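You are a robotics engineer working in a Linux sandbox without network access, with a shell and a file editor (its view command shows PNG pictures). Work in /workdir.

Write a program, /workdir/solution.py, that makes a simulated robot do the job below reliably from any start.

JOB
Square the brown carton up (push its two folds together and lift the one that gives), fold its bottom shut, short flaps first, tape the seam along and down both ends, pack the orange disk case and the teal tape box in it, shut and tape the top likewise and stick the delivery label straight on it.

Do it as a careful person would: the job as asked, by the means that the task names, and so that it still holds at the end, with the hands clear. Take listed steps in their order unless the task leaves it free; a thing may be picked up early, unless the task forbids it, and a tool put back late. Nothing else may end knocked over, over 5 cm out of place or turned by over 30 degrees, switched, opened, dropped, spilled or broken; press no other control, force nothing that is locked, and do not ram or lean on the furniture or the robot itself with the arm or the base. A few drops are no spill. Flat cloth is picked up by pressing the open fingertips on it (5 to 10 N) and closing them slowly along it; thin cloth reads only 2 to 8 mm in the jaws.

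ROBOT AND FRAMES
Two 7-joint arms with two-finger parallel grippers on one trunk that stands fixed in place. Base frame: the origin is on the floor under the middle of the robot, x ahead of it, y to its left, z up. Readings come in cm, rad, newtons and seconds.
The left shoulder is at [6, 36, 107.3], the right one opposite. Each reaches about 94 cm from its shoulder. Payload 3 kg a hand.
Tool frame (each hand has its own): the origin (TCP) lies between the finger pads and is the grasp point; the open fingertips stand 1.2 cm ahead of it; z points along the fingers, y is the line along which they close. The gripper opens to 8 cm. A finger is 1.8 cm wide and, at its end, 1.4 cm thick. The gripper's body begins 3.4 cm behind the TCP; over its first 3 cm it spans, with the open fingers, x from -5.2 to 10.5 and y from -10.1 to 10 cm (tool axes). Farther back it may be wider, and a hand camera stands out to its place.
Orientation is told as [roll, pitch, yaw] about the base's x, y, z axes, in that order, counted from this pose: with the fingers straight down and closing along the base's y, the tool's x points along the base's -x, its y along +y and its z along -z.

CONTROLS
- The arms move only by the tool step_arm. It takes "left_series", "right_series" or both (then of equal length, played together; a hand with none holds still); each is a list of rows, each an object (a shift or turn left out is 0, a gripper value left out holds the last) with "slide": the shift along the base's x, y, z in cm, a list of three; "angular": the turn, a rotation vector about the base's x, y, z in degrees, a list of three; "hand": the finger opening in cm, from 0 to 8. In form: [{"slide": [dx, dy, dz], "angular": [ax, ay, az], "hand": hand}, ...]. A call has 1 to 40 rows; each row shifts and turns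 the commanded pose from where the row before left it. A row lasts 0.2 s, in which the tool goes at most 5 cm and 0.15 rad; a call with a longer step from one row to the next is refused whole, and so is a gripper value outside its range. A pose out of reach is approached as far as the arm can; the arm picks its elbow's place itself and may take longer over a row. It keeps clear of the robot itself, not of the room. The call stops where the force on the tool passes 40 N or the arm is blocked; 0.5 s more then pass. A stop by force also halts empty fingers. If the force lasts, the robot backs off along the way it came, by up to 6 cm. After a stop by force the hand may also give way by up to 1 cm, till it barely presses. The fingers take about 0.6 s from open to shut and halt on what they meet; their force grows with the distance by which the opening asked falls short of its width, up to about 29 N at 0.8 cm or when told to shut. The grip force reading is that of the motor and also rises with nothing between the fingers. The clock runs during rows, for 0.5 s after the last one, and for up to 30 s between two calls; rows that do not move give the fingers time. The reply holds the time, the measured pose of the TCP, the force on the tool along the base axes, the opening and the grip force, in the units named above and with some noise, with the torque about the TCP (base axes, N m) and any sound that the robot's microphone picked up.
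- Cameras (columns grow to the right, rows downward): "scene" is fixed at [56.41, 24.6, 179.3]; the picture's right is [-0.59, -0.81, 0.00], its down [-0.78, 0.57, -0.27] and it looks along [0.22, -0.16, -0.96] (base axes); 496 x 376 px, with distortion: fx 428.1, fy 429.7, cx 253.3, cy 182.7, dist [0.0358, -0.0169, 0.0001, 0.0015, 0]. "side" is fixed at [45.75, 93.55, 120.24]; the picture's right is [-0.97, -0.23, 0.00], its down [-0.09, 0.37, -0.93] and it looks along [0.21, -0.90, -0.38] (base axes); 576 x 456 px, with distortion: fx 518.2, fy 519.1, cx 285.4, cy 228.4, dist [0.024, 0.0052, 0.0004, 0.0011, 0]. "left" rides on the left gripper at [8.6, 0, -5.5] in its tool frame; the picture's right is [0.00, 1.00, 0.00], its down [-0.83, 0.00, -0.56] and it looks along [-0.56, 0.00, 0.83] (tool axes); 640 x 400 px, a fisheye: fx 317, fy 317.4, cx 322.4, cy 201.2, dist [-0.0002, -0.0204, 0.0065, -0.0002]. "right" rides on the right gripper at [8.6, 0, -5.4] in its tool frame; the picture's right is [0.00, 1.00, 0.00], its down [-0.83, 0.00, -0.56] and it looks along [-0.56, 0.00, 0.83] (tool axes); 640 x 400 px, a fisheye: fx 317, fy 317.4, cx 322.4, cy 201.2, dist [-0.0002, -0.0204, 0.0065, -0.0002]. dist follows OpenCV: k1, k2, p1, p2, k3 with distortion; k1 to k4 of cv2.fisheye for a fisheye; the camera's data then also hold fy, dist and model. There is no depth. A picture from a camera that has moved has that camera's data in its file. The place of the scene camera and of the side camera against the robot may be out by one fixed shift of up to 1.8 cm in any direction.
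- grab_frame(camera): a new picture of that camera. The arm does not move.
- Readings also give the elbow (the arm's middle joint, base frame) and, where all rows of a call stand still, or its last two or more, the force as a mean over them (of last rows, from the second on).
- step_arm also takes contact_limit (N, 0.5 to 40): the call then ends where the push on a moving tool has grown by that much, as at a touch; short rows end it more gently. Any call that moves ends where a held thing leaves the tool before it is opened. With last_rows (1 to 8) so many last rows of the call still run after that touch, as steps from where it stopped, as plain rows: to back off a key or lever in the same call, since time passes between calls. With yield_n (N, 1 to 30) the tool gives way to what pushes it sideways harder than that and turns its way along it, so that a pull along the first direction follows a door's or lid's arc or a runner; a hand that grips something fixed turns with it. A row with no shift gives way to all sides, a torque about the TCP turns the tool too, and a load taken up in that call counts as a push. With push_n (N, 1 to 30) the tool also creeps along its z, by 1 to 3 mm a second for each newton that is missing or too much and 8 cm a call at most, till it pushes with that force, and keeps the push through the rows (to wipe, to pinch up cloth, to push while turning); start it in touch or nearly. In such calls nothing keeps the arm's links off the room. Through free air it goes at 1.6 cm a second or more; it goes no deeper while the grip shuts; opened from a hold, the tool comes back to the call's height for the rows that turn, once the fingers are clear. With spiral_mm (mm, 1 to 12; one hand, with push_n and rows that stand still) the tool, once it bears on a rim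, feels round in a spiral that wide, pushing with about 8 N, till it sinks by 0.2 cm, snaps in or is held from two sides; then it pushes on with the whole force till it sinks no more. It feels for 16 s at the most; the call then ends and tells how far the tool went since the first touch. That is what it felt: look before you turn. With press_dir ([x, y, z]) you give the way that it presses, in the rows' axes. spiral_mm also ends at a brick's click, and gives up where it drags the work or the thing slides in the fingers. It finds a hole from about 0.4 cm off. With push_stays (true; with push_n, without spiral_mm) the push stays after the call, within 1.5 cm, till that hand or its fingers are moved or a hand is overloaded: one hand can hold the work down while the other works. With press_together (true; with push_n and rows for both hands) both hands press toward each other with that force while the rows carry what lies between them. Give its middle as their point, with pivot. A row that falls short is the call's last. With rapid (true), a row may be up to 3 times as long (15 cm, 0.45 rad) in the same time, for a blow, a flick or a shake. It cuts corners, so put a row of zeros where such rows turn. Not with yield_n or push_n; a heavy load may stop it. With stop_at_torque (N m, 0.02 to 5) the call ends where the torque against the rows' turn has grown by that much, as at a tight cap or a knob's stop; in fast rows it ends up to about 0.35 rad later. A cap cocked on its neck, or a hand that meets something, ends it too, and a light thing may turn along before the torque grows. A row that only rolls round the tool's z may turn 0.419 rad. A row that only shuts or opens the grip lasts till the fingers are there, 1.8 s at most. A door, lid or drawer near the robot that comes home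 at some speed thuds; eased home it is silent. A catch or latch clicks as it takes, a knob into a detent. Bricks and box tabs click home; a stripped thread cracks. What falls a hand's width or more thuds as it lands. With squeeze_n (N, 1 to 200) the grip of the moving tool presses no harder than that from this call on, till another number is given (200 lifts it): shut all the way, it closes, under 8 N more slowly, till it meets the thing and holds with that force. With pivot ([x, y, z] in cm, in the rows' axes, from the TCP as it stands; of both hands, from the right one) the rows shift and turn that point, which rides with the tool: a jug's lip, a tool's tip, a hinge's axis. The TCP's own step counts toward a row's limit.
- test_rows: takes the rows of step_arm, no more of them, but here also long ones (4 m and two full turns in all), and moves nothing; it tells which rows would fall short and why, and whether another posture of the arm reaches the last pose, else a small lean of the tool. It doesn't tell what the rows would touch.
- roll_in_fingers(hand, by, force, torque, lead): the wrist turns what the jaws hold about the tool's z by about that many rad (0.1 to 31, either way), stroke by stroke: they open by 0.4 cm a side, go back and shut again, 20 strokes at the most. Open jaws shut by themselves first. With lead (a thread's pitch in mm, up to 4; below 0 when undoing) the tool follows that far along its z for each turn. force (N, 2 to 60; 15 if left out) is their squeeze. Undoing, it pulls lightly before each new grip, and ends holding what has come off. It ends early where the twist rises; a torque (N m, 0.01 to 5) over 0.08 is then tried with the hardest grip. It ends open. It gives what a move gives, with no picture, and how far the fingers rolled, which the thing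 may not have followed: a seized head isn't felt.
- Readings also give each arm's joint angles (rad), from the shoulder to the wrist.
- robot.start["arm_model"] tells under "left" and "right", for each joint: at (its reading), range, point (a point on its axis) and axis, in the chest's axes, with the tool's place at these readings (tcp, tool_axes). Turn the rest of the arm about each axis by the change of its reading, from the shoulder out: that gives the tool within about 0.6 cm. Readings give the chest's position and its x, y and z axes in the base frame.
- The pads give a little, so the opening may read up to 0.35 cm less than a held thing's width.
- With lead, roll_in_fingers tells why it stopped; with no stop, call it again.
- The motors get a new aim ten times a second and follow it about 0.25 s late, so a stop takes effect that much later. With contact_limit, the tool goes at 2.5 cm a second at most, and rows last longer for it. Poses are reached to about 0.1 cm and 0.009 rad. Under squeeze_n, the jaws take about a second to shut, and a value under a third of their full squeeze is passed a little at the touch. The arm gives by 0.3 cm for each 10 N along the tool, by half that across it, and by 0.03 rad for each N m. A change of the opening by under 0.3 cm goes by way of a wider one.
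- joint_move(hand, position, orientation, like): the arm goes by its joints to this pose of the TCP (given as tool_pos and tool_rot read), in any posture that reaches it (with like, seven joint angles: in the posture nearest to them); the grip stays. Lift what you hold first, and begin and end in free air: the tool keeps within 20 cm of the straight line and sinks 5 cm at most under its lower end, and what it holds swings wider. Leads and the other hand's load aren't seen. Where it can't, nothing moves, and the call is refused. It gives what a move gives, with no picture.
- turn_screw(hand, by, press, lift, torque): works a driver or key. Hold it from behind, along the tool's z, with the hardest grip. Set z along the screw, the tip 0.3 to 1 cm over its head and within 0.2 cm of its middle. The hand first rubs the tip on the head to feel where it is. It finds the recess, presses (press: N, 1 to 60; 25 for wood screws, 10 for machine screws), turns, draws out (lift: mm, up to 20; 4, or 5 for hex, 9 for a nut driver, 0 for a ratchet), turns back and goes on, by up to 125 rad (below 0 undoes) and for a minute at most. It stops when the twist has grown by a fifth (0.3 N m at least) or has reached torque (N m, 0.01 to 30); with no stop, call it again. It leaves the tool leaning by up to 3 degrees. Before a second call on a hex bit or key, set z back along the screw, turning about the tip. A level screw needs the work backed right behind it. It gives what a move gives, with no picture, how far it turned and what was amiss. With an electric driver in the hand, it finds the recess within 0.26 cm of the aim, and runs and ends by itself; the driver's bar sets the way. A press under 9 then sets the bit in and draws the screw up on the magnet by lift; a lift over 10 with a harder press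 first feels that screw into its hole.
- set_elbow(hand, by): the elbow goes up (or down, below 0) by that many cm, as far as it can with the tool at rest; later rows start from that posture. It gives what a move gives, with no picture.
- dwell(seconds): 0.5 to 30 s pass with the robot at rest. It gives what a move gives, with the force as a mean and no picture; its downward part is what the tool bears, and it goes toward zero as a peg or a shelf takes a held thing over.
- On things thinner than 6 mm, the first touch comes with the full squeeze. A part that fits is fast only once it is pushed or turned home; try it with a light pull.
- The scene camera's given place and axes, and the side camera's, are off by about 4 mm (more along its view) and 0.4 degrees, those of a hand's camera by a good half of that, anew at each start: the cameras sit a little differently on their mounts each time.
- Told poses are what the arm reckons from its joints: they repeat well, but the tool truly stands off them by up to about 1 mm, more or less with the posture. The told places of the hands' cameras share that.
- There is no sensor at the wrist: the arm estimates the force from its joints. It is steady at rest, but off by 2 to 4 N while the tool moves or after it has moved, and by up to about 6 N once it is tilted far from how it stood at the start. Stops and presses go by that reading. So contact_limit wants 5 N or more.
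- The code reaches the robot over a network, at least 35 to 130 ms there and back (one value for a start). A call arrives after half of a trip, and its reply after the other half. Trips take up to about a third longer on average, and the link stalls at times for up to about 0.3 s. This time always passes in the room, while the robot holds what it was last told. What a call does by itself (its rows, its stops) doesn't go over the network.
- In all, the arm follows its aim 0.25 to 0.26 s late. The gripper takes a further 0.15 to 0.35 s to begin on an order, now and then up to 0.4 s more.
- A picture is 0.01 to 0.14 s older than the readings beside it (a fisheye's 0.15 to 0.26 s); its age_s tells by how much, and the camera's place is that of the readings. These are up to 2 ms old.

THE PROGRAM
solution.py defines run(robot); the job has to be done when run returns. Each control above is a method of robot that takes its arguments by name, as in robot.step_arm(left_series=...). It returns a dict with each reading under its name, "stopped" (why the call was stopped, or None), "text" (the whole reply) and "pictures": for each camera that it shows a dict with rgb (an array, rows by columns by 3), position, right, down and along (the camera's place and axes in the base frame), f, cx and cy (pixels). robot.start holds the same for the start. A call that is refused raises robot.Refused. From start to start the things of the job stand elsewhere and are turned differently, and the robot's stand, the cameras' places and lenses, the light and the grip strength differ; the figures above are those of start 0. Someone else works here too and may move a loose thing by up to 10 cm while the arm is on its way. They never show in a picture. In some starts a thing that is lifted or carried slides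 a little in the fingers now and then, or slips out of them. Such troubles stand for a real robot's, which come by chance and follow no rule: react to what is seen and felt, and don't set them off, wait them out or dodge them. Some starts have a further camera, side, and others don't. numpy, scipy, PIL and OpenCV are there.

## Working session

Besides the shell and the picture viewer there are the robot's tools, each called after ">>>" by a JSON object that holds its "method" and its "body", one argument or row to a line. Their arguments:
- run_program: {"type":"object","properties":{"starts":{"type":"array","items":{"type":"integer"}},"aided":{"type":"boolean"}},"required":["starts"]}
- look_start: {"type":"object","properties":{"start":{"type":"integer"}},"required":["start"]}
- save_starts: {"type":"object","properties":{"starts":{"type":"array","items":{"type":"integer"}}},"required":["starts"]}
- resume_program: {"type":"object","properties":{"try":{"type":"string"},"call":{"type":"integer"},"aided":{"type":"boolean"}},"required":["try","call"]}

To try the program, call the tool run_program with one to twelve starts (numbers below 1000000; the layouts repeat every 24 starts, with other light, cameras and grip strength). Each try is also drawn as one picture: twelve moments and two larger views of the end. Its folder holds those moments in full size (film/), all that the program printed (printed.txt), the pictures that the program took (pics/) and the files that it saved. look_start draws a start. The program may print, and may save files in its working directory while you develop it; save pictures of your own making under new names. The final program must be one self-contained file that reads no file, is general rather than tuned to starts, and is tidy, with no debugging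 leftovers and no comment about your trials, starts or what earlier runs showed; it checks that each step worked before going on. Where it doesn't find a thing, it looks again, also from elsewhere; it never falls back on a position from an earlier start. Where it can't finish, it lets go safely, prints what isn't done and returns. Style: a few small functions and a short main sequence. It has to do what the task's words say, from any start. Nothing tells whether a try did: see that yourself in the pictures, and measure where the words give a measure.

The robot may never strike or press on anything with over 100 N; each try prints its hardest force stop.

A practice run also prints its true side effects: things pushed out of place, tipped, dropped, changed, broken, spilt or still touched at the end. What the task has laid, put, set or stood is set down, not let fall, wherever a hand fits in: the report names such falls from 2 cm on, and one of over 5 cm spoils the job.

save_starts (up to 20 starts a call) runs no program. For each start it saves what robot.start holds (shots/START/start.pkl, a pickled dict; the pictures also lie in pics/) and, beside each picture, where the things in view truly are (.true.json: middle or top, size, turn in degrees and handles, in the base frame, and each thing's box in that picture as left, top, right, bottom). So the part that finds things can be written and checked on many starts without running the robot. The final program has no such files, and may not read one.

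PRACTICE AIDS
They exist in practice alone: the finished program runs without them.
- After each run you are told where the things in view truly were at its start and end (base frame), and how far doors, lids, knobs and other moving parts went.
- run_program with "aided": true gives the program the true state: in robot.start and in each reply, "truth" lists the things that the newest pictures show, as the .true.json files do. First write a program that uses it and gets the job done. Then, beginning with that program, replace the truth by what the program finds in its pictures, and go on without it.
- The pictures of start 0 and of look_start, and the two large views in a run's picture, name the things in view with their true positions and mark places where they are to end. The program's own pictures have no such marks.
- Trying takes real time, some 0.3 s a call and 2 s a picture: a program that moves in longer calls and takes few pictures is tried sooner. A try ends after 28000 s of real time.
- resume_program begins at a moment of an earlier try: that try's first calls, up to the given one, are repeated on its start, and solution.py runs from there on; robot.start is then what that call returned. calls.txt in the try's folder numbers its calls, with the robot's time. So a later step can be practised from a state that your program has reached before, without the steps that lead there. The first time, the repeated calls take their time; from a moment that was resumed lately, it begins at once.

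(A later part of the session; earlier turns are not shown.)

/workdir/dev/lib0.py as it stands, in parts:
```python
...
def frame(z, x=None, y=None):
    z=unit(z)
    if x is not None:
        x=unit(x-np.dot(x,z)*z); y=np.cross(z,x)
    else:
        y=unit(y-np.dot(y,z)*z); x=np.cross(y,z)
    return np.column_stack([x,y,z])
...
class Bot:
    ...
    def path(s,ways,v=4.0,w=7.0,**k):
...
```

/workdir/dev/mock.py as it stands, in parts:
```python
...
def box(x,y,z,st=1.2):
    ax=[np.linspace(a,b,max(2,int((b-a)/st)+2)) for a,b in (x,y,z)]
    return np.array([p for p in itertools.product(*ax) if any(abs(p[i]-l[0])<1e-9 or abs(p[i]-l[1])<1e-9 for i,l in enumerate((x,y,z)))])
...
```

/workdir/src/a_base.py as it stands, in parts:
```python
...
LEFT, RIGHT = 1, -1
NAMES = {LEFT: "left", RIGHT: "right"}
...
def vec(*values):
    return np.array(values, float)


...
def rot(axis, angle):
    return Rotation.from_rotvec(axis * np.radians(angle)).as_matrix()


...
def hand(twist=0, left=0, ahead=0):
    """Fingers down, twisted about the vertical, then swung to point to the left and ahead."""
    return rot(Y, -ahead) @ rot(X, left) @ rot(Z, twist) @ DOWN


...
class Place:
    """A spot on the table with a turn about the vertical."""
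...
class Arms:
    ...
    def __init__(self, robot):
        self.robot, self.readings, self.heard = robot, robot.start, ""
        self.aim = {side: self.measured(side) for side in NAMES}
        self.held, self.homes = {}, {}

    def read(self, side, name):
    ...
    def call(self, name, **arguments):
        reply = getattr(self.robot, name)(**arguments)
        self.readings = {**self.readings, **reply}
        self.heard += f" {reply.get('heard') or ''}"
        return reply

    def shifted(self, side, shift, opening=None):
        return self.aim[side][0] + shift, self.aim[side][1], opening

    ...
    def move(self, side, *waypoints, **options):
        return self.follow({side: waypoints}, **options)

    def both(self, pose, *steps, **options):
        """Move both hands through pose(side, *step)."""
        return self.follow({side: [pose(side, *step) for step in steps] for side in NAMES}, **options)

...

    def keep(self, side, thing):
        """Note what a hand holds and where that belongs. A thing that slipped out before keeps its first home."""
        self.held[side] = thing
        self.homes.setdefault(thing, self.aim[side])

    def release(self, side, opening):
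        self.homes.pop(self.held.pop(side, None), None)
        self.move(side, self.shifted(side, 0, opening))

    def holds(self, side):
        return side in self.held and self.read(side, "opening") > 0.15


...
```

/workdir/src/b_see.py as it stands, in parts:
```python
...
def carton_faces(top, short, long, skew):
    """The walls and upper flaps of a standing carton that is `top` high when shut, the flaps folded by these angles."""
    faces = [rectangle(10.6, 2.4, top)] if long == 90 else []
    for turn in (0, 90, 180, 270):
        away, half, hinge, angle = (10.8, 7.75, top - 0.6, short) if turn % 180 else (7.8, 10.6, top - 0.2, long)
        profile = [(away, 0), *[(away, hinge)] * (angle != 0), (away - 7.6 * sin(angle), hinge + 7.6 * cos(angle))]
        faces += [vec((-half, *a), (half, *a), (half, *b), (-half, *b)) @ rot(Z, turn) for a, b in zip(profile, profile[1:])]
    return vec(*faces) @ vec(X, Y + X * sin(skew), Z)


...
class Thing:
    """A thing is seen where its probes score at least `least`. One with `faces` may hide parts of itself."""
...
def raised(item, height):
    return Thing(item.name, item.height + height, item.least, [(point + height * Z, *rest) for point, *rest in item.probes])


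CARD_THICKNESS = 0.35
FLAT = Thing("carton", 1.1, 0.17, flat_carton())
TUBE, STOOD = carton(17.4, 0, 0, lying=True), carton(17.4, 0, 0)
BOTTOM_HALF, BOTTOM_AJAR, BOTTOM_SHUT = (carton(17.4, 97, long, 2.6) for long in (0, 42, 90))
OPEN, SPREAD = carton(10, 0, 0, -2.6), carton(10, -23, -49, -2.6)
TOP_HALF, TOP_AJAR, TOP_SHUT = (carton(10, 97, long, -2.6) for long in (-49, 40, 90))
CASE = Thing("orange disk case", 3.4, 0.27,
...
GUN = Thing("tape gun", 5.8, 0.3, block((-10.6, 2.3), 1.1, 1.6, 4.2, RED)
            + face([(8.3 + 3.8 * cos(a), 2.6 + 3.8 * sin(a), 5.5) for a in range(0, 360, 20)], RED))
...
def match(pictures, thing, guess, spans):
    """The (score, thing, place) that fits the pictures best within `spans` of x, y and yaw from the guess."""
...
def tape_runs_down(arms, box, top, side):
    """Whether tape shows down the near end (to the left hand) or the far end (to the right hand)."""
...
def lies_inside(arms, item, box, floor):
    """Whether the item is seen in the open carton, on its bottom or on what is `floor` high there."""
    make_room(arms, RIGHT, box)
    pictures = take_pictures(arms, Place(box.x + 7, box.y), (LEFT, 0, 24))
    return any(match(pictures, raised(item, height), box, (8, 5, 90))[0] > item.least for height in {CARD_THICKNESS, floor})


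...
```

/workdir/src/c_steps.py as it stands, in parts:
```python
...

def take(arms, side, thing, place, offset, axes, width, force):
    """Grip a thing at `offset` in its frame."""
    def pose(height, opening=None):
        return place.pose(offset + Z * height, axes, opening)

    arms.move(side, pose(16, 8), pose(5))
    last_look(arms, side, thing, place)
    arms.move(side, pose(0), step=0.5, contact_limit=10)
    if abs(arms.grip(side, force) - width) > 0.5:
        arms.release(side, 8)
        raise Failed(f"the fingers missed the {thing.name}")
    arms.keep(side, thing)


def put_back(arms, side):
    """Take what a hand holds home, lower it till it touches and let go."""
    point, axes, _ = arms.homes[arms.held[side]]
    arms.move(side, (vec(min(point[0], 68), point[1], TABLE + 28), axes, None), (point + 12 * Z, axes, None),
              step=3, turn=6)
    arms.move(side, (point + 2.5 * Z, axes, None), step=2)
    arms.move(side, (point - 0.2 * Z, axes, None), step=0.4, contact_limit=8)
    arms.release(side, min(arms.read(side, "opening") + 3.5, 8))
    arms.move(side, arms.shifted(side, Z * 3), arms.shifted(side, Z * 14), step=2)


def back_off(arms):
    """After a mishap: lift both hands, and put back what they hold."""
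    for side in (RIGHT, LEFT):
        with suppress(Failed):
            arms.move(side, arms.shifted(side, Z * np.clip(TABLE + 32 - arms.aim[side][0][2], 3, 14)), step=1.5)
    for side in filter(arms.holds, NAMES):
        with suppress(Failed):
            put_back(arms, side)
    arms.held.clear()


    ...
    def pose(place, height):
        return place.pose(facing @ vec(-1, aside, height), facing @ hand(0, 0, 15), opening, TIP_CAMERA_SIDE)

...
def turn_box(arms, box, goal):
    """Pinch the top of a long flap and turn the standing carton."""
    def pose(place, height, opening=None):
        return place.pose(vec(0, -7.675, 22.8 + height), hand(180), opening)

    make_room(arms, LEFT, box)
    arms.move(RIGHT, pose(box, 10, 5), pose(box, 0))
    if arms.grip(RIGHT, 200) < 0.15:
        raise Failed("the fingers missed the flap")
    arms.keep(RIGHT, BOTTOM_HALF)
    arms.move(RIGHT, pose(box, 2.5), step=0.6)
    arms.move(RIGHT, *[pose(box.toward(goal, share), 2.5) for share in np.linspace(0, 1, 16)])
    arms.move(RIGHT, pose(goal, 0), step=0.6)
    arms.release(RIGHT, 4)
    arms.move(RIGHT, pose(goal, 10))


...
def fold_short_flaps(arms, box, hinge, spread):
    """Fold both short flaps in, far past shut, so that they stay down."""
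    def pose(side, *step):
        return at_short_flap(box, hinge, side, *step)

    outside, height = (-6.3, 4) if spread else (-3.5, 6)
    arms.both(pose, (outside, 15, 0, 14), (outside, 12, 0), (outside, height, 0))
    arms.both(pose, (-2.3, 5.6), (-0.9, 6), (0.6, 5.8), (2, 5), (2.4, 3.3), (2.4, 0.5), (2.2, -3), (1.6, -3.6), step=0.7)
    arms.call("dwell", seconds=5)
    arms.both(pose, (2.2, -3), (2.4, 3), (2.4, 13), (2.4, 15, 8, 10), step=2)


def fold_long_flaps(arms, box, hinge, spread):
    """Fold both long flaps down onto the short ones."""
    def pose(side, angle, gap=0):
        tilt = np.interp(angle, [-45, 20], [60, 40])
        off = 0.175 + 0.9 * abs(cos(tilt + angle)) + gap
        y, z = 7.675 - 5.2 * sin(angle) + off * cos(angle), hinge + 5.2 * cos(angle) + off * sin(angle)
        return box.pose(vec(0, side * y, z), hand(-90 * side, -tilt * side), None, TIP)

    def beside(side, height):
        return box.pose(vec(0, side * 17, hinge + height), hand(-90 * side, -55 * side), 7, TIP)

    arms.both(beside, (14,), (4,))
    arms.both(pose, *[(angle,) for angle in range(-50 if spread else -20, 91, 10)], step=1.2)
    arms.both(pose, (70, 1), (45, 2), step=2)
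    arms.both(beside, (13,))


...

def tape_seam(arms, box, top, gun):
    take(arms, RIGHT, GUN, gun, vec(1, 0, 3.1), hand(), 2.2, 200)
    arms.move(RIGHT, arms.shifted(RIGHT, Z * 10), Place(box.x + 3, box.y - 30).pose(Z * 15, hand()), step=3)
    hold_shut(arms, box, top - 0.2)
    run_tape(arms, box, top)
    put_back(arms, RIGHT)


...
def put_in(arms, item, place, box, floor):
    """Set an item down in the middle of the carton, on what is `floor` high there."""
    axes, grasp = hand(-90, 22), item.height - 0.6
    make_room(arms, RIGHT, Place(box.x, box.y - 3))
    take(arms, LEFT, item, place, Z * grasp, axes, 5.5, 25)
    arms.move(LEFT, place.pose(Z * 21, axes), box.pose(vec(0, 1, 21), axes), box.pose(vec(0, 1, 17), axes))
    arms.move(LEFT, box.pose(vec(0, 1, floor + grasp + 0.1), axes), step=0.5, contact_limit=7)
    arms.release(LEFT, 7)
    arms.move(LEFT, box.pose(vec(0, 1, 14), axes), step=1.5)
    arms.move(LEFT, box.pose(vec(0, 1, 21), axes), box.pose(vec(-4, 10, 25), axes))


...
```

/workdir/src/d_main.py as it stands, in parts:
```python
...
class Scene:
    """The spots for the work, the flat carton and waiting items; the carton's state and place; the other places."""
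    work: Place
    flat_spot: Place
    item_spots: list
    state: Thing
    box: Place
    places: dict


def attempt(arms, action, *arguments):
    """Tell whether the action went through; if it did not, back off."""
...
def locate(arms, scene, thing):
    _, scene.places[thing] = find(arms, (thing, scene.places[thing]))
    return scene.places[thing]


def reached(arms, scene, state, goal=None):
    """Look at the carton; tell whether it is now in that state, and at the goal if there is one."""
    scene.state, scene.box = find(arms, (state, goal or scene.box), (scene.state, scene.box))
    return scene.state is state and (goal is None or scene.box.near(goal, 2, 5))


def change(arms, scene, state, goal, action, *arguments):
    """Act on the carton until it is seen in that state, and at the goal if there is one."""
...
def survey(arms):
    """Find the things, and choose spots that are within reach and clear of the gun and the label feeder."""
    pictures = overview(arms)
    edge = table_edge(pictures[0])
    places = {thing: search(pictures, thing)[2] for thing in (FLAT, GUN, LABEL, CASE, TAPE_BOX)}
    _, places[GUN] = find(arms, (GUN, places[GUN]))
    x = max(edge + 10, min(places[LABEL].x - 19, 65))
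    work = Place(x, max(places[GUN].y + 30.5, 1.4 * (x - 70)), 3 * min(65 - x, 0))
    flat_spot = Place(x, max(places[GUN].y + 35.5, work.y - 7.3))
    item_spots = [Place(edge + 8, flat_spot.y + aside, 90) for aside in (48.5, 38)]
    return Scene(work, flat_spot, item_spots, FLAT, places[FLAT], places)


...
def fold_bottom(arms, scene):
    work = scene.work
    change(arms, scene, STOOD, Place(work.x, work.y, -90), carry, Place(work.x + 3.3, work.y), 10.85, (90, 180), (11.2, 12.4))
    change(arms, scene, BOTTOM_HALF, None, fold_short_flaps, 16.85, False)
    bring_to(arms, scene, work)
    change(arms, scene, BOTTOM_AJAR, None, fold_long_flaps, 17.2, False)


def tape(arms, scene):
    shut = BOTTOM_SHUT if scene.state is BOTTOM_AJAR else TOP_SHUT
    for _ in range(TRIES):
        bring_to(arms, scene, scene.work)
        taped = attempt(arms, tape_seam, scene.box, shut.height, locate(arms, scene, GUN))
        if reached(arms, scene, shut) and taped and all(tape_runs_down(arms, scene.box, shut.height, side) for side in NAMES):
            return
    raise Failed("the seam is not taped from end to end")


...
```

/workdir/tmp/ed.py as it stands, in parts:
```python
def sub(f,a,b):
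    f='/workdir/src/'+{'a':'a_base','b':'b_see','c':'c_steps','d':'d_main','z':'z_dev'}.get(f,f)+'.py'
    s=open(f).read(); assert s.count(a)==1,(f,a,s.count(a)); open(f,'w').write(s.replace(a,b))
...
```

```bash
cd /workdir; cp -r src tmp/src_048; python3 - <<'E'
import sys; sys.path.insert(0,'tmp')
from ed import *
sub('a','''        self.held, self.homes = {}, {}
''','''        self.homes = {}  # for each hand that holds something, the pose in which it can let go
''')
sub('a','''    def keep(self, side, thing):
        """Note what a hand holds and where that belongs. A thing that slipped out before keeps its first home."""
        self.held[side] = thing
        self.homes.setdefault(thing, self.aim[side])

''','')
sub('a','self.homes.pop(self.held.pop(side, None), None)','self.homes.pop(side, None)')
sub('a','return side in self.held and','return side in self.homes and')
sub('c','''def take(arms, side, thing, place, offset, axes, width, force):
    """Grip a thing at `offset` in its frame."""''','''def take(arms, side, thing, place, home, offset, axes, width, force):
    """Grip a thing at `offset` in its frame, and note where it belongs."""''')
sub('c','    arms.keep(side, thing)\n','    arms.homes[side] = home.pose(offset, axes)\n')
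sub('c','arms.homes[arms.held[side]]','arms.homes[side]')
sub('c','arms.held.clear()','arms.homes.clear()')
sub('c','    arms.keep(RIGHT, BOTTOM_HALF)\n','    arms.homes[RIGHT] = pose(box, 0)\n')
sub('c','''def tape_seam(arms, box, top, gun):
    take(arms, RIGHT, GUN, gun, vec(1, 0, 3.1), hand(), 2.2, 200)
    arms.move(RIGHT, arms.shifted(RIGHT, Z * 10), Place(box.x + 3, box.y - 30).pose(Z * 15, hand()), step=3)''','''def tape_seam(arms, box, top, gun, gun_home):
    take(arms, RIGHT, GUN, gun, gun_home, vec(1, 0, 3.1), hand(), 2.2, 200)
    arms.move(RIGHT, arms.shifted(RIGHT, Z * 10), Place(box.x + 3, box.y - 35).pose(Z * 15, hand()), step=3)''')
sub('c','take(arms, LEFT, item, place, Z * grasp','take(arms, LEFT, item, place, place, Z * grasp')
sub('c','''    """Fold both long flaps down onto the short ones."""''','''    """Fold both long flaps down onto the short ones, and hold them a while so that they spring back less."""''')
sub('c','''    arms.both(pose, (70, 1), (45, 2), step=2)''','''    arms.call("dwell", seconds=6)
    arms.both(pose, (70, 1), (45, 2), step=2)''')
sub('b','for long in (0, 42, 90))','for long in (0, 49, 90))')
sub('b','for long in (-49, 40, 90))','for long in (-49, 46, 90))')
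sub('d','''    """The spots for the work, the flat carton and waiting items; the carton's state and place; the other places."""
    work: Place
    flat_spot: Place
    item_spots: list
    state: Thing
    box: Place
    places: dict
''','''    work: Place  # where the carton is folded, taped and packed
    flat_spot: Place  # where it is squared up
    item_spots: list  # where the items wait
    gun_home: Place
    state: Thing  # the carton as it was last seen
    box: Place
    places: dict  # where the other things were last seen
''')
sub('d','item_spots, FLAT, places[FLAT], places)','item_spots, places[GUN], FLAT, places[FLAT], places)')
sub('d','''        taped = attempt(arms, tape_seam, scene.box, shut.height, locate(arms, scene, GUN))
        if reached(arms, scene, shut) and taped and all(tape_runs_down(arms, scene.box, shut.height, side) for side in NAMES):
            return''','''        taped = attempt(arms, tape_seam, scene.box, shut.height, locate(arms, scene, GUN), scene.gun_home)
        if reached(arms, scene, shut) and taped:
            if all(tape_runs_down(arms, scene.box, shut.height, side) for side in NAMES):
                return''')
sub('d','''    work = scene.work
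    change(arms, scene, STOOD, Place(work.x, work.y, -90), carry, Place(work.x + 3.3, work.y), 10.85, (90, 180), (11.2, 12.4))
''','''    work = scene.work
    landing = Place(work.x + 3.3, work.y)
    change(arms, scene, STOOD, Place(work.x, work.y, -90), carry, landing, 10.85, (90, 180), (11.2, 12.4))
''')
sub('b','''        faces += [vec((-half, *a), (half, *a), (half, *b), (-half, *b)) @ rot(Z, turn) for a, b in zip(profile, profile[1:])]''',
'''        faces += [vec((-half, *a), (half, *a), (half, *b), (-half, *b)) @ rot(Z, turn)
                  for a, b in zip(profile, profile[1:])]''')
sub('b','''    return Thing(item.name, item.height + height, item.least, [(point + height * Z, *rest) for point, *rest in item.probes])''',
'''    probes = [(point + height * Z, *rest) for point, *rest in item.probes]
    return Thing(item.name, item.height + height, item.least, probes)''')
sub('b','''    return any(match(pictures, raised(item, height), box, (8, 5, 90))[0] > item.least for height in {CARD_THICKNESS, floor})''',
'''    return any(match(pictures, raised(item, height), box, (8, 5, 90))[0] > item.least
               for height in (floor, CARD_THICKNESS))''')
sub('c','''    arms.both(pose, (-2.3, 5.6), (-0.9, 6), (0.6, 5.8), (2, 5), (2.4, 3.3), (2.4, 0.5), (2.2, -3), (1.6, -3.6), step=0.7)''',
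'''    arms.both(pose, (-2.3, 5.6), (-0.9, 6), (0.6, 5.8), (2, 5), (2.4, 3.3), (2.4, 0.5), (2.2, -3), (1.6, -3.6),
              step=0.7)''')
E
cat src/a_base.py src/b_see.py src/c_steps.py src/d_main.py > tmp/final.py; awk 'length>120{print FILENAME": "FNR": "length}' tmp/final.py; python3 -m pyflakes tmp/final.py 2>&1 | head; grep -n "held" src/*.py; sh build.sh; python3 -c "import solution"; rm -f looks.txt moves.txt; python3 tmp/dry.py 11 3 6 2>&1 | cut -c1-200
```

```text
python3.13: No module named pyflakes
== layout 11 52 {'flat': [68, -24, 9], 'case': [63, 20, 4], 'teal': [61, 3, -39], 'label': [82, 13, 26], 'gun': [73, -52, 2]}
  tape_seam run_tape 676 347 rows 2 gap 15.9 | r m 0.18 j4 err 0.0 low 999.0
  tape_seam run_tape 677 348 rows 3 gap 15.4 | r m 0.19 j4 err 0.0 low 999.0
== layout 3 52 {'flat': [70, -25, 21], 'case': [63, 6, 69], 'teal': [78, 5, 6], 'label': [87, 7, 3], 'gun': [78, -53, 5]}
  attempt slide 514  NEAR l feeder 1.1
  attempt slide 518  NEAR l feeder 1.0
== layout 6 52 {'flat': [64, -33, 0], 'case': [64, -2, 28], 'teal': [78, 4, 62], 'label': [90, -5, 20], 'gun': [72, -60, 6]}
  attempt fold_short_flaps 594  NEAR r feeder 0.9
  attempt carry 536  NEAR r gun 1.2
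  look make_room 178 866 rows 2 gap 1.9 | r m 0.71 j4 err 0.0 low 107.7
  look take_pictures 384 867 rows 3 gap 1.9 | l m 0.81 j4 err 0.0 low 106.2
  attempt stick_label 738 905 rows 3 gap 50.8 | r m 0.16 j6 err 0.0 low 86.6
  attempt stick_label 739 908 rows 3 gap 51.0 | r m 0.09 j6 err 0.0 low 84.2
  attempt stick_label 741 912 rows 3 gap 51.1 | r m 0.06 j6 err 0.0 low 83.0
  attempt stick_label 742 914 rows 3 gap 51.1 | r m 0.08 j6 err 0.0 low 83.8
  attempt stick_label 743 919 rows 3 gap 50.9 | r m 0.1 j6 err 0.0 low 87.6
```

>>> {"method": "run_program", "body": {
  "starts": [48,49,50,51,52,53,54,55,56,57,58,59],
  "aided": false
}}

```text
start 48: the program ran to its end; ended at 841 s after 375 calls; force stops 0; side effects: none; picture: runs/051_start48/film.png
truly, at the start (base frame, cm): brown carton middle [73.2, 9.9, 75.2], turned -125.0 degrees; orange disk case middle [58.1, 30.1, 76.7], turned 95.0 degrees; brown carton inside top [69.7, 12.3, 82.8], turned -125.0 degrees; teal tape box middle [72.7, 38.5, 76.2], turned -149.0 degrees; delivery label middle [89.5, 28.2, 82.5], turned -103.0 degrees; brown carton left bottom flap middle [68.1, 17.1, 75.8], turned to 0.0 degrees (shut 90.0, open 0.0); brown carton front bottom flap middle [66.1, 14.8, 75.2], turned to 0.0 degrees (shut 90.0, open 0.0); brown carton right bottom flap middle [56.1, -0.2, 75.4], turned to -0.0 degrees (shut 90.0, open 0.0); brown carton back bottom flap middle [57.5, 2.5, 76.1], turned to 0.0 degrees (shut 90.0, open 0.0); brown carton back wall middle [64.6, -2.4, 76.1], turned to 178.0 degrees (shut 90.0, open 0.0); brown carton left wall middle [74.9, 12.4, 75.8], turned to 2.0 degrees (shut 90.0, open 0.0); brown carton back top flap middle [71.7,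 -7.4, 76.1], turned to 0.0 degrees (shut 90.0, open 0.0)
truly, at the end (base frame, cm): brown carton middle [65.7, -5.0, 80.0], turned -179.0 degrees; orange disk case middle [65.2, 3.8, 77.0], turned 1.0 degrees; brown carton inside top [65.5, 2.7, 75.8], turned -179.0 degrees; teal tape box middle [65.2, 3.6, 79.9], turned -179.0 degrees; delivery label middle [64.9, 6.4, 85.0], turned -89.0 degrees; brown carton back top flap middle [64.8, 6.6, 84.8], turned to 90.4 degrees (shut 90.0, open 0.0); brown carton front top flap middle [65.6, -1.2, 84.8], turned to 90.4 degrees (shut 90.0, open 0.0); brown carton right top flap middle [58.3, 2.7, 83.8], turned to 98.8 degrees (shut 90.0, open 0.0); brown carton back wall middle [64.7, 10.4, 80.0], turned to 92.6 degrees (shut 90.0, open 0.0); brown carton right wall middle [54.5, 2.5, 80.0], turned to 87.4 degrees (shut 90.0, open 0.0); brown carton left top flap middle [72.1, 2.7, 83.8], turned to 98.7 degrees (shut 90.0, open 0.0); brown carton right bottom flap middle [58.3, 2.7, 75.8], turned to 93.3 degrees (shut 90.0, open 0.0); brown carton back bottom flap middle [64.8, 6.5, 75.2], turned to 90.0 degrees (shut 90.0, open 0.0); brown carton front bottom flap middle [65.6, -1.2, 75.2], turned to 90.0 degrees (shut 90.0, open 0.0); brown carton left wall middle [75.9, 2.9, 80.0], turned to 87.4 degrees (shut 90.0, open 0.0); brown carton left bottom flap middle [72.1, 2.7, 75.9], turned to 94.5 degrees (shut 90.0, open 0.0)
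truly, parts that move: brown carton left bottom flap turns from 90 (shut) to 0 (open) degrees: 0 at the start, 0 to 164.9 on the way, 94.5 at the end; brown carton front bottom flap turns from 90 (shut) to 0 (open) degrees: 0 at the start, -2 to 90.5 on the way, 90 at the end; brown carton right bottom flap turns from 90 (shut) to 0 (open) degrees: -0 at the start, -0 to 163.3 on the way, 93.3 at the end; brown carton back bottom flap turns from 90 (shut) to 0 (open) degrees: 0 at the start, 0 to 90.5 on the way, 90 at the end; brown carton back wall turns from 90 (shut) to 0 (open) degrees: 178 at the start, 45 to 178 on the way, 92.6 at the end; brown carton left wall turns from 90 (shut) to 0 (open) degrees: 2 at the start, 2 to 135 on the way, 87.4 at the end; brown carton back top flap turns from 90 (shut) to 0 (open) degrees: 0 at the start, -98.9 to 90.5 on the way, 90.4 at the end; brown carton right top flap turns from 90 (shut) to 0 (open) degrees: -0 at the start, -50.9 to 166.5 on the way, 98.8 at the end

start 49: the program ran to its end; ended at 943 s after 416 calls; force stops 0; side effects: none; picture: runs/051_start49/film.png
truly, at the start (base frame, cm): brown carton middle [70.5, 6.5, 75.2], turned -90.0 degrees; orange disk case middle [57.6, 32.0, 76.7], turned -157.0 degrees; brown carton inside top [66.3, 6.5, 82.8], turned -90.0 degrees; teal tape box middle [69.7, 31.3, 76.2], turned 49.0 degrees; delivery label middle [89.5, 27.5, 82.5], turned -90.0 degrees; brown carton left bottom flap middle [62.3, 9.5, 75.8], turned to 0.0 degrees (shut 90.0, open 0.0); brown carton front bottom flap middle [61.9, 6.5, 75.2], turned to 0.0 degrees (shut 90.0, open 0.0); brown carton left wall middle [70.5, 9.5, 75.8], turned to 2.0 degrees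 (shut 90.0, open 0.0); brown carton back bottom flap middle [61.9, -8.5, 76.1], turned to 0.0 degrees (shut 90.0, open 0.0); brown carton left top flap middle [78.7, 9.5, 75.8], turned to 0.0 degrees (shut 90.0, open 0.0); label feeder middle [92.1, 27.5, 78.7], turned -90.0 degrees; brown carton front top flap middle [79.1, 6.5, 75.2], turned to 0.0 degrees (shut 90.0, open 0.0); brown carton back wall middle [70.5, -8.5, 76.1], turned to 178.0 degrees (shut 90.0, open 0.0)
truly, at the end (base frame, cm): brown carton middle [64.4, -7.8, 80.0], turned 177.0 degrees; orange disk case middle [65.3, 0.8, 77.0], turned -5.0 degrees; brown carton inside top [64.8, -0.1, 75.8], turned 177.0 degrees; teal tape box middle [65.2, 0.9, 79.9], turned -5.0 degrees; delivery label middle [65.0, 3.5, 85.0], turned -93.0 degrees; brown carton front top flap middle [64.6, -4.0, 84.8], turned to 90.5 degrees (shut 90.0, open 0.0); brown carton back top flap middle [65.4, 3.7, 84.8], turned to 90.5 degrees (shut 90.0, open 0.0); brown carton right top flap middle [58.1, 0.1, 83.9], turned to 97.7 degrees (shut 90.0, open 0.0); brown carton back wall middle [65.6, 7.5, 80.0], turned to 88.3 degrees (shut 90.0, open 0.0); brown carton right wall middle [54.3, 0.4, 80.0], turned to 91.7 degrees (shut 90.0, open 0.0); brown carton left top flap middle [71.9, -0.4, 83.8], turned to 99.7 degrees (shut 90.0, open 0.0); brown carton front bottom flap middle [64.6, -4.0, 75.2], turned to 90.0 degrees (shut 90.0, open 0.0); brown carton back bottom flap middle [65.4, 3.7, 75.2], turned to 90.0 degrees (shut 90.0, open 0.0); brown carton left wall middle [75.7, -0.6, 80.0], turned to 91.7 degrees (shut 90.0, open 0.0); brown carton left bottom flap middle [71.9, -0.3, 75.8], turned to 94.0 degrees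 (shut 90.0, open 0.0); red tape gun middle [75.8, -28.6, 77.9], turned 2.0 degrees
truly, parts that move: brown carton left bottom flap turns from 90 (shut) to 0 (open) degrees: 0 at the start, 0 to 164.3 on the way, 94 at the end; brown carton front bottom flap turns from 90 (shut) to 0 (open) degrees: 0 at the start, -2 to 90.6 on the way, 90 at the end; brown carton left wall turns from 90 (shut) to 0 (open) degrees: 2 at the start, 2 to 135 on the way, 91.7 at the end; brown carton back bottom flap turns from 90 (shut) to 0 (open) degrees: 0 at the start, 0 to 90.6 on the way, 90 at the end; brown carton left top flap turns from 90 (shut) to 0 (open) degrees: 0 at the start, -51.6 to 167.9 on the way, 99.7 at the end; brown carton front top flap turns from 90 (shut) to 0 (open) degrees: 0 at the start, -98.9 to 90.6 on the way, 90.5 at the end; brown carton back wall turns from 90 (shut) to 0 (open) degrees: 178 at the start, 45 to 178 on the way, 88.3 at the end; brown carton back top flap turns from 90 (shut) to 0 (open) degrees: 0 at the start, -98.8 to 90.6 on the way, 90.5 at the end

start 50: the program ran to its end; ended at 839 s after 364 calls; force stops 0; side effects: none; picture: runs/051_start50/film.png
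truly, at the start (base frame, cm): brown carton middle [74.7, -11.5, 75.2], turned -109.0 degrees; orange disk case middle [68.5, 14.1, 76.7], turned 100.0 degrees; brown carton inside top [70.7, -10.1, 82.8], turned -109.0 degrees; teal tape box middle [80.3, 10.9, 76.2], turned -23.0 degrees; delivery label middle [92.0, 9.9, 82.5], turned -120.0 degrees; brown carton back bottom flap middle [61.8, -22.9, 76.1], turned to 0.0 degrees (shut 90.0, open 0.0); brown carton right bottom flap middle [61.2, -25.9, 75.4], turned to -0.0 degrees (shut 90.0, open 0.0); brown carton front bottom flap middle [66.5, -8.7, 75.2], turned to 0.0 degrees (shut 90.0, open 0.0); brown carton back wall middle [69.9, -25.7, 76.1], turned to 178.0 degrees (shut 90.0, open 0.0); brown carton left bottom flap middle [67.9, -6.0, 75.8], turned to 0.0 degrees (shut 90.0, open 0.0); brown carton right wall middle [69.0, -28.5, 75.4], turned to 2.0 degrees (shut 90.0, open 0.0); brown carton left wall middle [75.7, -8.6, 75.8], turned to 2.0 degrees (shut 90.0, open 0.0); yellow t-shirt middle [73.3, 58.0, 78.0], its own corners (two of the hem, then the upper outer ends) [[65.6, 60.1, 75.2], [72.2, 55.1, 75.5], [72.1, 49.4, 75.1], [67.8, 66.9, 75.1]], the middle of its top edge [83.2, 55.5, 75.9], 18% lying open; brown carton back top flap middle [78.1, -28.4, 76.1], turned to 0.0 degrees (shut 90.0, open 0.0); brown carton front top flap middle [82.9, -14.2, 75.2], turned to 0.0 degrees (shut 90.0, open 0.0); brown carton left top flap middle [83.5, -11.2, 75.8], turned to 0.0 degrees (shut 90.0, open 0.0)
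truly, at the end (base frame, cm): brown carton middle [66.4, -14.8, 80.0], turned -180.0 degrees; orange disk case middle [66.0, -6.3, 77.0], turned 0.0 degrees; brown carton inside top [66.4, -7.1, 75.8], turned -180.0 degrees; teal tape box middle [66.4, -6.5, 79.9], turned 179.0 degrees; delivery label middle [66.0, -3.7, 85.0], turned -89.0 degrees; brown carton back top flap middle [65.7, -3.3, 84.8], turned to 90.3 degrees (shut 90.0, open 0.0); brown carton front top flap middle [66.4, -11.0, 84.8], turned to 90.5 degrees (shut 90.0, open 0.0); brown carton right top flap middle [59.1, -7.0, 84.0], turned to 95.6 degrees (shut 90.0, open 0.0); brown carton back wall middle [65.7, 0.6, 80.0], turned to 92.6 degrees (shut 90.0, open 0.0); brown carton right wall middle [55.3, -7.2, 80.0], turned to 87.4 degrees (shut 90.0, open 0.0); brown carton left top flap middle [73.0, -7.2, 83.7], turned to 101.2 degrees (shut 90.0, open 0.0); brown carton right bottom flap middle [59.2, -7.0, 75.8], turned to 93.8 degrees (shut 90.0, open 0.0); brown carton back bottom flap middle [65.7, -3.3, 75.2], turned to 90.0 degrees (shut 90.0, open 0.0); brown carton front bottom flap middle [66.4, -11.0, 75.2], turned to 90.0 degrees (shut 90.0, open 0.0); brown carton left wall middle [76.7, -7.1, 80.0], turned to 87.4 degrees (shut 90.0, open 0.0); brown carton left bottom flap middle [72.9, -7.2, 75.9], turned to 94.5 degrees (shut 90.0, open 0.0)
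truly, parts that move: brown carton back bottom flap turns from 90 (shut) to 0 (open) degrees: 0 at the start, 0 to 90.5 on the way, 90 at the end; brown carton right bottom flap turns from 90 (shut) to 0 (open) degrees: -0 at the start, -0 to 163.4 on the way, 93.8 at the end; brown carton front bottom flap turns from 90 (shut) to 0 (open) degrees: 0 at the start, -2 to 90.5 on the way, 90 at the end; brown carton back wall turns from 90 (shut) to 0 (open) degrees: 178 at the start, 45 to 178 on the way, 92.6 at the end; brown carton left bottom flap turns from 90 (shut) to 0 (open) degrees: 0 at the start, 0 to 166 on the way, 94.5 at the end; brown carton right wall turns from 90 (shut) to 0 (open) degrees: 2 at the start, 2 to 135 on the way, 87.4 at the end; brown carton left wall turns from 90 (shut) to 0 (open) degrees: 2 at the start, 2 to 135 on the way, 87.4 at the end; brown carton back top flap turns from 90 (shut) to 0 (open) degrees: 0 at the start, -98.4 to 90.5 on the way, 90.3 at the end

start 51: the program ran to its end; ended at 1079 s after 500 calls; force stops 1, the hardest at 40 N; side effects: none; picture: runs/051_start51/film.png
truly, at the start (base frame, cm): brown carton middle [67.8, -18.3, 75.2], turned -69.0 degrees; orange disk case middle [62.8, 6.3, 76.7], turned -111.0 degrees; brown carton inside top [63.9, -19.8, 82.8], turned -69.0 degrees; teal tape box middle [78.0, 5.2, 76.2], turned -174.0 degrees; delivery label middle [87.1, 7.2, 82.5], turned -87.0 degrees; brown carton left bottom flap middle [59.0, -18.5, 75.8], turned to 0.0 degrees (shut 90.0, open 0.0); brown carton front bottom flap middle [59.8, -21.5, 75.2], turned to 0.0 degrees (shut 90.0, open 0.0); brown carton back bottom flap middle [65.2, -35.4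, 76.1], turned to 0.0 degrees (shut 90.0, open 0.0); brown carton left wall middle [66.7, -15.5, 75.8], turned to 2.0 degrees (shut 90.0, open 0.0); brown carton right bottom flap middle [66.7, -38.1, 75.4], turned to -0.0 degrees (shut 90.0, open 0.0); brown carton back wall middle [73.3, -32.3, 76.1], turned to 178.0 degrees (shut 90.0, open 0.0); brown carton right wall middle [74.4, -35.1, 75.4], turned to 2.0 degrees (shut 90.0, open 0.0); brown carton left top flap middle [74.4, -12.5, 75.8], turned to 0.0 degrees (shut 90.0, open 0.0); brown carton front top flap middle [75.8, -15.2, 75.2], turned to 0.0 degrees (shut 90.0, open 0.0); brown carton back top flap middle [81.3, -29.1, 76.1], turned to 0.0 degrees (shut 90.0, open 0.0); brown carton right top flap middle [82.0, -32.1, 75.4], turned to -0.0 degrees (shut 90.0, open 0.0)
truly, at the end (base frame, cm): brown carton middle [65.1, -14.7, 80.0], turned 180.0 degrees; orange disk case middle [64.7, -6.5, 77.0], turned 179.0 degrees; brown carton inside top [65.1, -7.0, 75.8], turned 180.0 degrees; teal tape box middle [64.9, -6.2, 79.9], turned -1.0 degrees; delivery label middle [65.1, -3.9, 85.0], turned -90.0 degrees; brown carton back top flap middle [64.5, -3.1, 84.8], turned to 90.4 degrees (shut 90.0, open 0.0); brown carton front top flap middle [65.1, -10.8, 84.8], turned to 90.4 degrees (shut 90.0, open 0.0); brown carton right top flap middle [57.9, -6.8, 84.0], turned to 96.4 degrees (shut 90.0, open 0.0); brown carton back wall middle [64.5, 0.7, 80.0], turned to 92.6 degrees (shut 90.0, open 0.0); brown carton right wall middle [54.1, -6.9, 80.0], turned to 87.4 degrees (shut 90.0, open 0.0); brown carton left top flap middle [71.7, -7.2, 83.9], turned to 98.5 degrees (shut 90.0, open 0.0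); brown carton right bottom flap middle [57.9, -6.8, 75.8], turned to 93.4 degrees (shut 90.0, open 0.0); brown carton back bottom flap middle [64.5, -3.1, 75.2], turned to 90.0 degrees (shut 90.0, open 0.0); brown carton front bottom flap middle [65.1, -10.8, 75.2], turned to 90.0 degrees (shut 90.0, open 0.0); brown carton left wall middle [75.5, -7.0, 80.0], turned to 87.4 degrees (shut 90.0, open 0.0); brown carton left bottom flap middle [71.7, -7.2, 75.6], turned to 89.9 degrees (shut 90.0, open 0.0)
truly, parts that move: brown carton left bottom flap turns from 90 (shut) to 0 (open) degrees: 0 at the start, 0 to 161.4 on the way, 89.9 at the end; brown carton front bottom flap turns from 90 (shut) to 0 (open) degrees: 0 at the start, -2.1 to 90.5 on the way, 90 at the end; brown carton back bottom flap turns from 90 (shut) to 0 (open) degrees: 0 at the start, 0 to 90.5 on the way, 90 at the end; brown carton left wall turns from 90 (shut) to 0 (open) degrees: 2 at the start, 2 to 135 on the way, 87.4 at the end; brown carton right bottom flap turns from 90 (shut) to 0 (open) degrees: -0 at the start, -0 to 163.1 on the way, 93.4 at the end; brown carton back wall turns from 90 (shut) to 0 (open) degrees: 178 at the start, 45 to 178 on the way, 92.6 at the end; brown carton right wall turns from 90 (shut) to 0 (open) degrees: 2 at the start, 2 to 135 on the way, 87.4 at the end; brown carton left top flap turns from 90 (shut) to 0 (open) degrees: 0 at the start, -48.9 to 165.6 on the way, 98.5 at the end
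slide: stopped in row 37 (left hand): the force on the tool passed its limit at 40 N (the readings are from after the stop); the commanded pose is now the measured one
   at #27 ['slide:518', 'move:152']
   REACH take_pictures 384 ['left hand out of reach, approached as far as the arm can: row 12 (row 12: the arm is stretched; short by 2.7 cm and 0.0 rad)']
slide: the fingertips met nothing
   at #81 []
tape_seam: stopped in row 13 (right hand): the held thing left the tool; the commanded pose is now the measured one
   at #183 ['tape_seam:695', 'run_tape:665', 'roll:655', 'move:152']
   REACH take_pictures 384 ['left hand out of reach, approached as far as the arm can: row 12 (row 12: the arm is stretched; short by 2.7 cm and 0.0 rad)']

start 52: the program ran to its end; ended at 887 s after 392 calls; force stops 0; side effects: none; picture: runs/051_start52/film.png
truly, at the start (base frame, cm): brown carton middle [70.3, -12.7, 75.2], turned -62.0 degrees; orange disk case middle [61.5, 6.6, 76.7], turned 76.0 degrees; brown carton inside top [66.6, -14.7, 82.8], turned -62.0 degrees; teal tape box middle [65.2, 16.6, 76.2], turned -12.0 degrees; delivery label middle [87.0, 8.3, 82.5], turned -77.0 degrees; brown carton back bottom flap middle [69.7, -30.0, 76.1], turned to 0.0 degrees (shut 90.0, open 0.0); brown carton right bottom flap middle [71.5, -32.5, 75.4], turned to -0.0 degrees (shut 90.0, open 0.0); brown carton front bottom flap middle [62.7, -16.8, 75.2], turned to 0.0 degrees (shut 90.0, open 0.0); brown carton left bottom flap middle [61.6, -13.9, 75.8], turned to 0.0 degrees (shut 90.0, open 0.0); brown carton back wall middle [77.4, -26.0, 76.1], turned to 178.0 degrees (shut 90.0, open 0.0); red tape gun middle [70.0, -46.7, 77.9],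 turned 1.0 degrees; brown carton left wall middle [68.9, -10.1, 75.8], turned to 2.0 degrees (shut 90.0, open 0.0); brown carton back top flap middle [85.0, -21.9, 76.1], turned to 0.0 degrees (shut 90.0, open 0.0); brown carton front top flap middle [77.9, -8.7, 75.2], turned to 0.0 degrees (shut 90.0, open 0.0); label feeder middle [89.6, 8.9, 78.7], turned -77.0 degrees; brown carton left top flap middle [76.2, -6.2, 75.8], turned to 0.0 degrees (shut 90.0, open 0.0)
truly, at the end (base frame, cm): brown carton middle [65.5, -18.4, 80.0], turned -180.0 degrees; orange disk case middle [65.3, -9.7, 77.1], turned 0.0 degrees; brown carton inside top [65.5, -10.8, 75.8], turned -180.0 degrees; teal tape box middle [65.4, -9.7, 80.0], turned -180.0 degrees; delivery label middle [65.2, -7.0, 85.0], turned -90.0 degrees; brown carton back top flap middle [64.9, -6.9, 84.8], turned to 90.3 degrees (shut 90.0, open 0.0); brown carton front top flap middle [65.5, -14.6, 84.8], turned to 90.4 degrees (shut 90.0, open 0.0); brown carton right top flap middle [58.3, -10.6, 84.0], turned to 95.6 degrees (shut 90.0, open 0.0); brown carton back wall middle [64.9, -3.1, 80.0], turned to 92.6 degrees (shut 90.0, open 0.0); brown carton right wall middle [54.5, -10.8, 80.0], turned to 87.4 degrees (shut 90.0, open 0.0); brown carton left top flap middle [72.1, -10.9, 83.8], turned to 99.1 degrees (shut 90.0, open 0.0); brown carton right bottom flap middle [58.3, -10.6, 75.8], turned to 94.1 degrees (shut 90.0, open 0.0); brown carton back bottom flap middle [64.9, -6.9, 75.2], turned to 89.9 degrees (shut 90.0, open 0.0); brown carton front bottom flap middle [65.5, -14.6, 75.2], turned to 89.9 degrees (shut 90.0, open 0.0); brown carton left wall middle [75.9, -10.7, 80.0], turned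 to 87.4 degrees (shut 90.0, open 0.0); brown carton left bottom flap middle [72.1, -10.9, 75.8], turned to 94.2 degrees (shut 90.0, open 0.0)
truly, parts that move: brown carton back bottom flap turns from 90 (shut) to 0 (open) degrees: 0 at the start, 0 to 90.5 on the way, 89.9 at the end; brown carton right bottom flap turns from 90 (shut) to 0 (open) degrees: -0 at the start, -0 to 164.3 on the way, 94.1 at the end; brown carton front bottom flap turns from 90 (shut) to 0 (open) degrees: 0 at the start, -2 to 90.5 on the way, 89.9 at the end; brown carton left bottom flap turns from 90 (shut) to 0 (open) degrees: 0 at the start, 0 to 164.1 on the way, 94.2 at the end; brown carton back wall turns from 90 (shut) to 0 (open) degrees: 178 at the start, 45 to 178 on the way, 92.6 at the end; brown carton left wall turns from 90 (shut) to 0 (open) degrees: 2 at the start, 2 to 135 on the way, 87.4 at the end; brown carton back top flap turns from 90 (shut) to 0 (open) degrees: 0 at the start, -99.4 to 90.5 on the way, 90.3 at the end; brown carton front top flap turns from 90 (shut) to 0 (open) degrees: 0 at the start, -97.6 to 90.6 on the way, 90.4 at the end

start 53: the program ran to its end; ended at 870 s after 385 calls; force stops 0; side effects: none; picture: runs/051_start53/film.png
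truly, at the start (base frame, cm): brown carton middle [65.8, -7.1, 75.2], turned -60.0 degrees; orange disk case middle [59.6, 12.2, 76.7], turned -75.0 degrees; brown carton inside top [62.1, -9.2, 82.8], turned -60.0 degrees; teal tape box middle [80.8, 11.1, 76.2], turned 7.0 degrees; delivery label middle [90.1, 17.7, 82.5], turned -79.0 degrees; brown carton back bottom flap middle [65.9, -24.4, 76.1], turned to 0.0 degrees (shut 90.0, open 0.0); brown carton right bottom flap middle [67.8, -26.8, 75.4], turned to -0.0 degrees (shut 90.0, open 0.0); brown carton back wall middle [73.3, -20.0, 76.1], turned to 178.0 degrees (shut 90.0, open 0.0); red tape gun middle [79.4, -37.2, 77.9], turned 11.0 degrees; brown carton front bottom flap middle [58.3, -11.5, 75.2], turned to 0.0 degrees (shut 90.0, open 0.0); brown carton left bottom flap middle [57.1, -8.7, 75.8], turned to 0.0 degrees (shut 90.0, open 0.0); brown carton back top flap middle [80.8, -15.6, 76.1], turned to 0.0 degrees (shut 90.0, open 0.0); brown carton left wall middle [64.2, -4.5, 75.8], turned to 2.0 degrees (shut 90.0, open 0.0); brown carton left top flap middle [71.3, -0.3, 75.8], turned to 0.0 degrees (shut 90.0, open 0.0); brown carton front top flap middle [73.2, -2.7, 75.2], turned to 0.0 degrees (shut 90.0, open 0.0)
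truly, at the end (base frame, cm): brown carton middle [66.8, -14.3, 80.0], turned -176.0 degrees; orange disk case middle [65.8, -5.7, 77.2], turned -178.0 degrees; brown carton inside top [66.3, -6.7, 75.8], turned -176.0 degrees; teal tape box middle [65.8, -5.8, 80.1], turned -176.0 degrees; delivery label middle [66.4, -2.9, 85.0], turned -86.0 degrees; brown carton back top flap middle [65.4, -2.9, 84.8], turned to 90.4 degrees (shut 90.0, open 0.0); brown carton front top flap middle [66.6, -10.5, 84.8], turned to 90.4 degrees (shut 90.0, open 0.0); brown carton right top flap middle [59.1, -7.0, 83.8], turned to 99.0 degrees (shut 90.0, open 0.0); brown carton back wall middle [65.2, 0.9, 80.0], turned to 92.6 degrees (shut 90.0, open 0.0); brown carton right wall middle [55.3, -7.4, 80.0], turned to 87.4 degrees (shut 90.0, open 0.0); brown carton left top flap middle [72.9, -6.4, 83.9], turned to 97.3 degrees (shut 90.0, open 0.0); brown carton right bottom flap middle [59.1, -7.0, 75.8], turned to 94.0 degrees (shut 90.0, open 0.0); brown carton back bottom flap middle [65.4, -2.9, 75.2], turned to 90.0 degrees (shut 90.0, open 0.0); brown carton front bottom flap middle [66.6, -10.5, 75.2], turned to 90.0 degrees (shut 90.0, open 0.0); brown carton left wall middle [76.6, -6.0, 80.0], turned to 87.4 degrees (shut 90.0, open 0.0); brown carton left bottom flap middle [72.9, -6.4, 75.5], turned to 89.7 degrees (shut 90.0, open 0.0)
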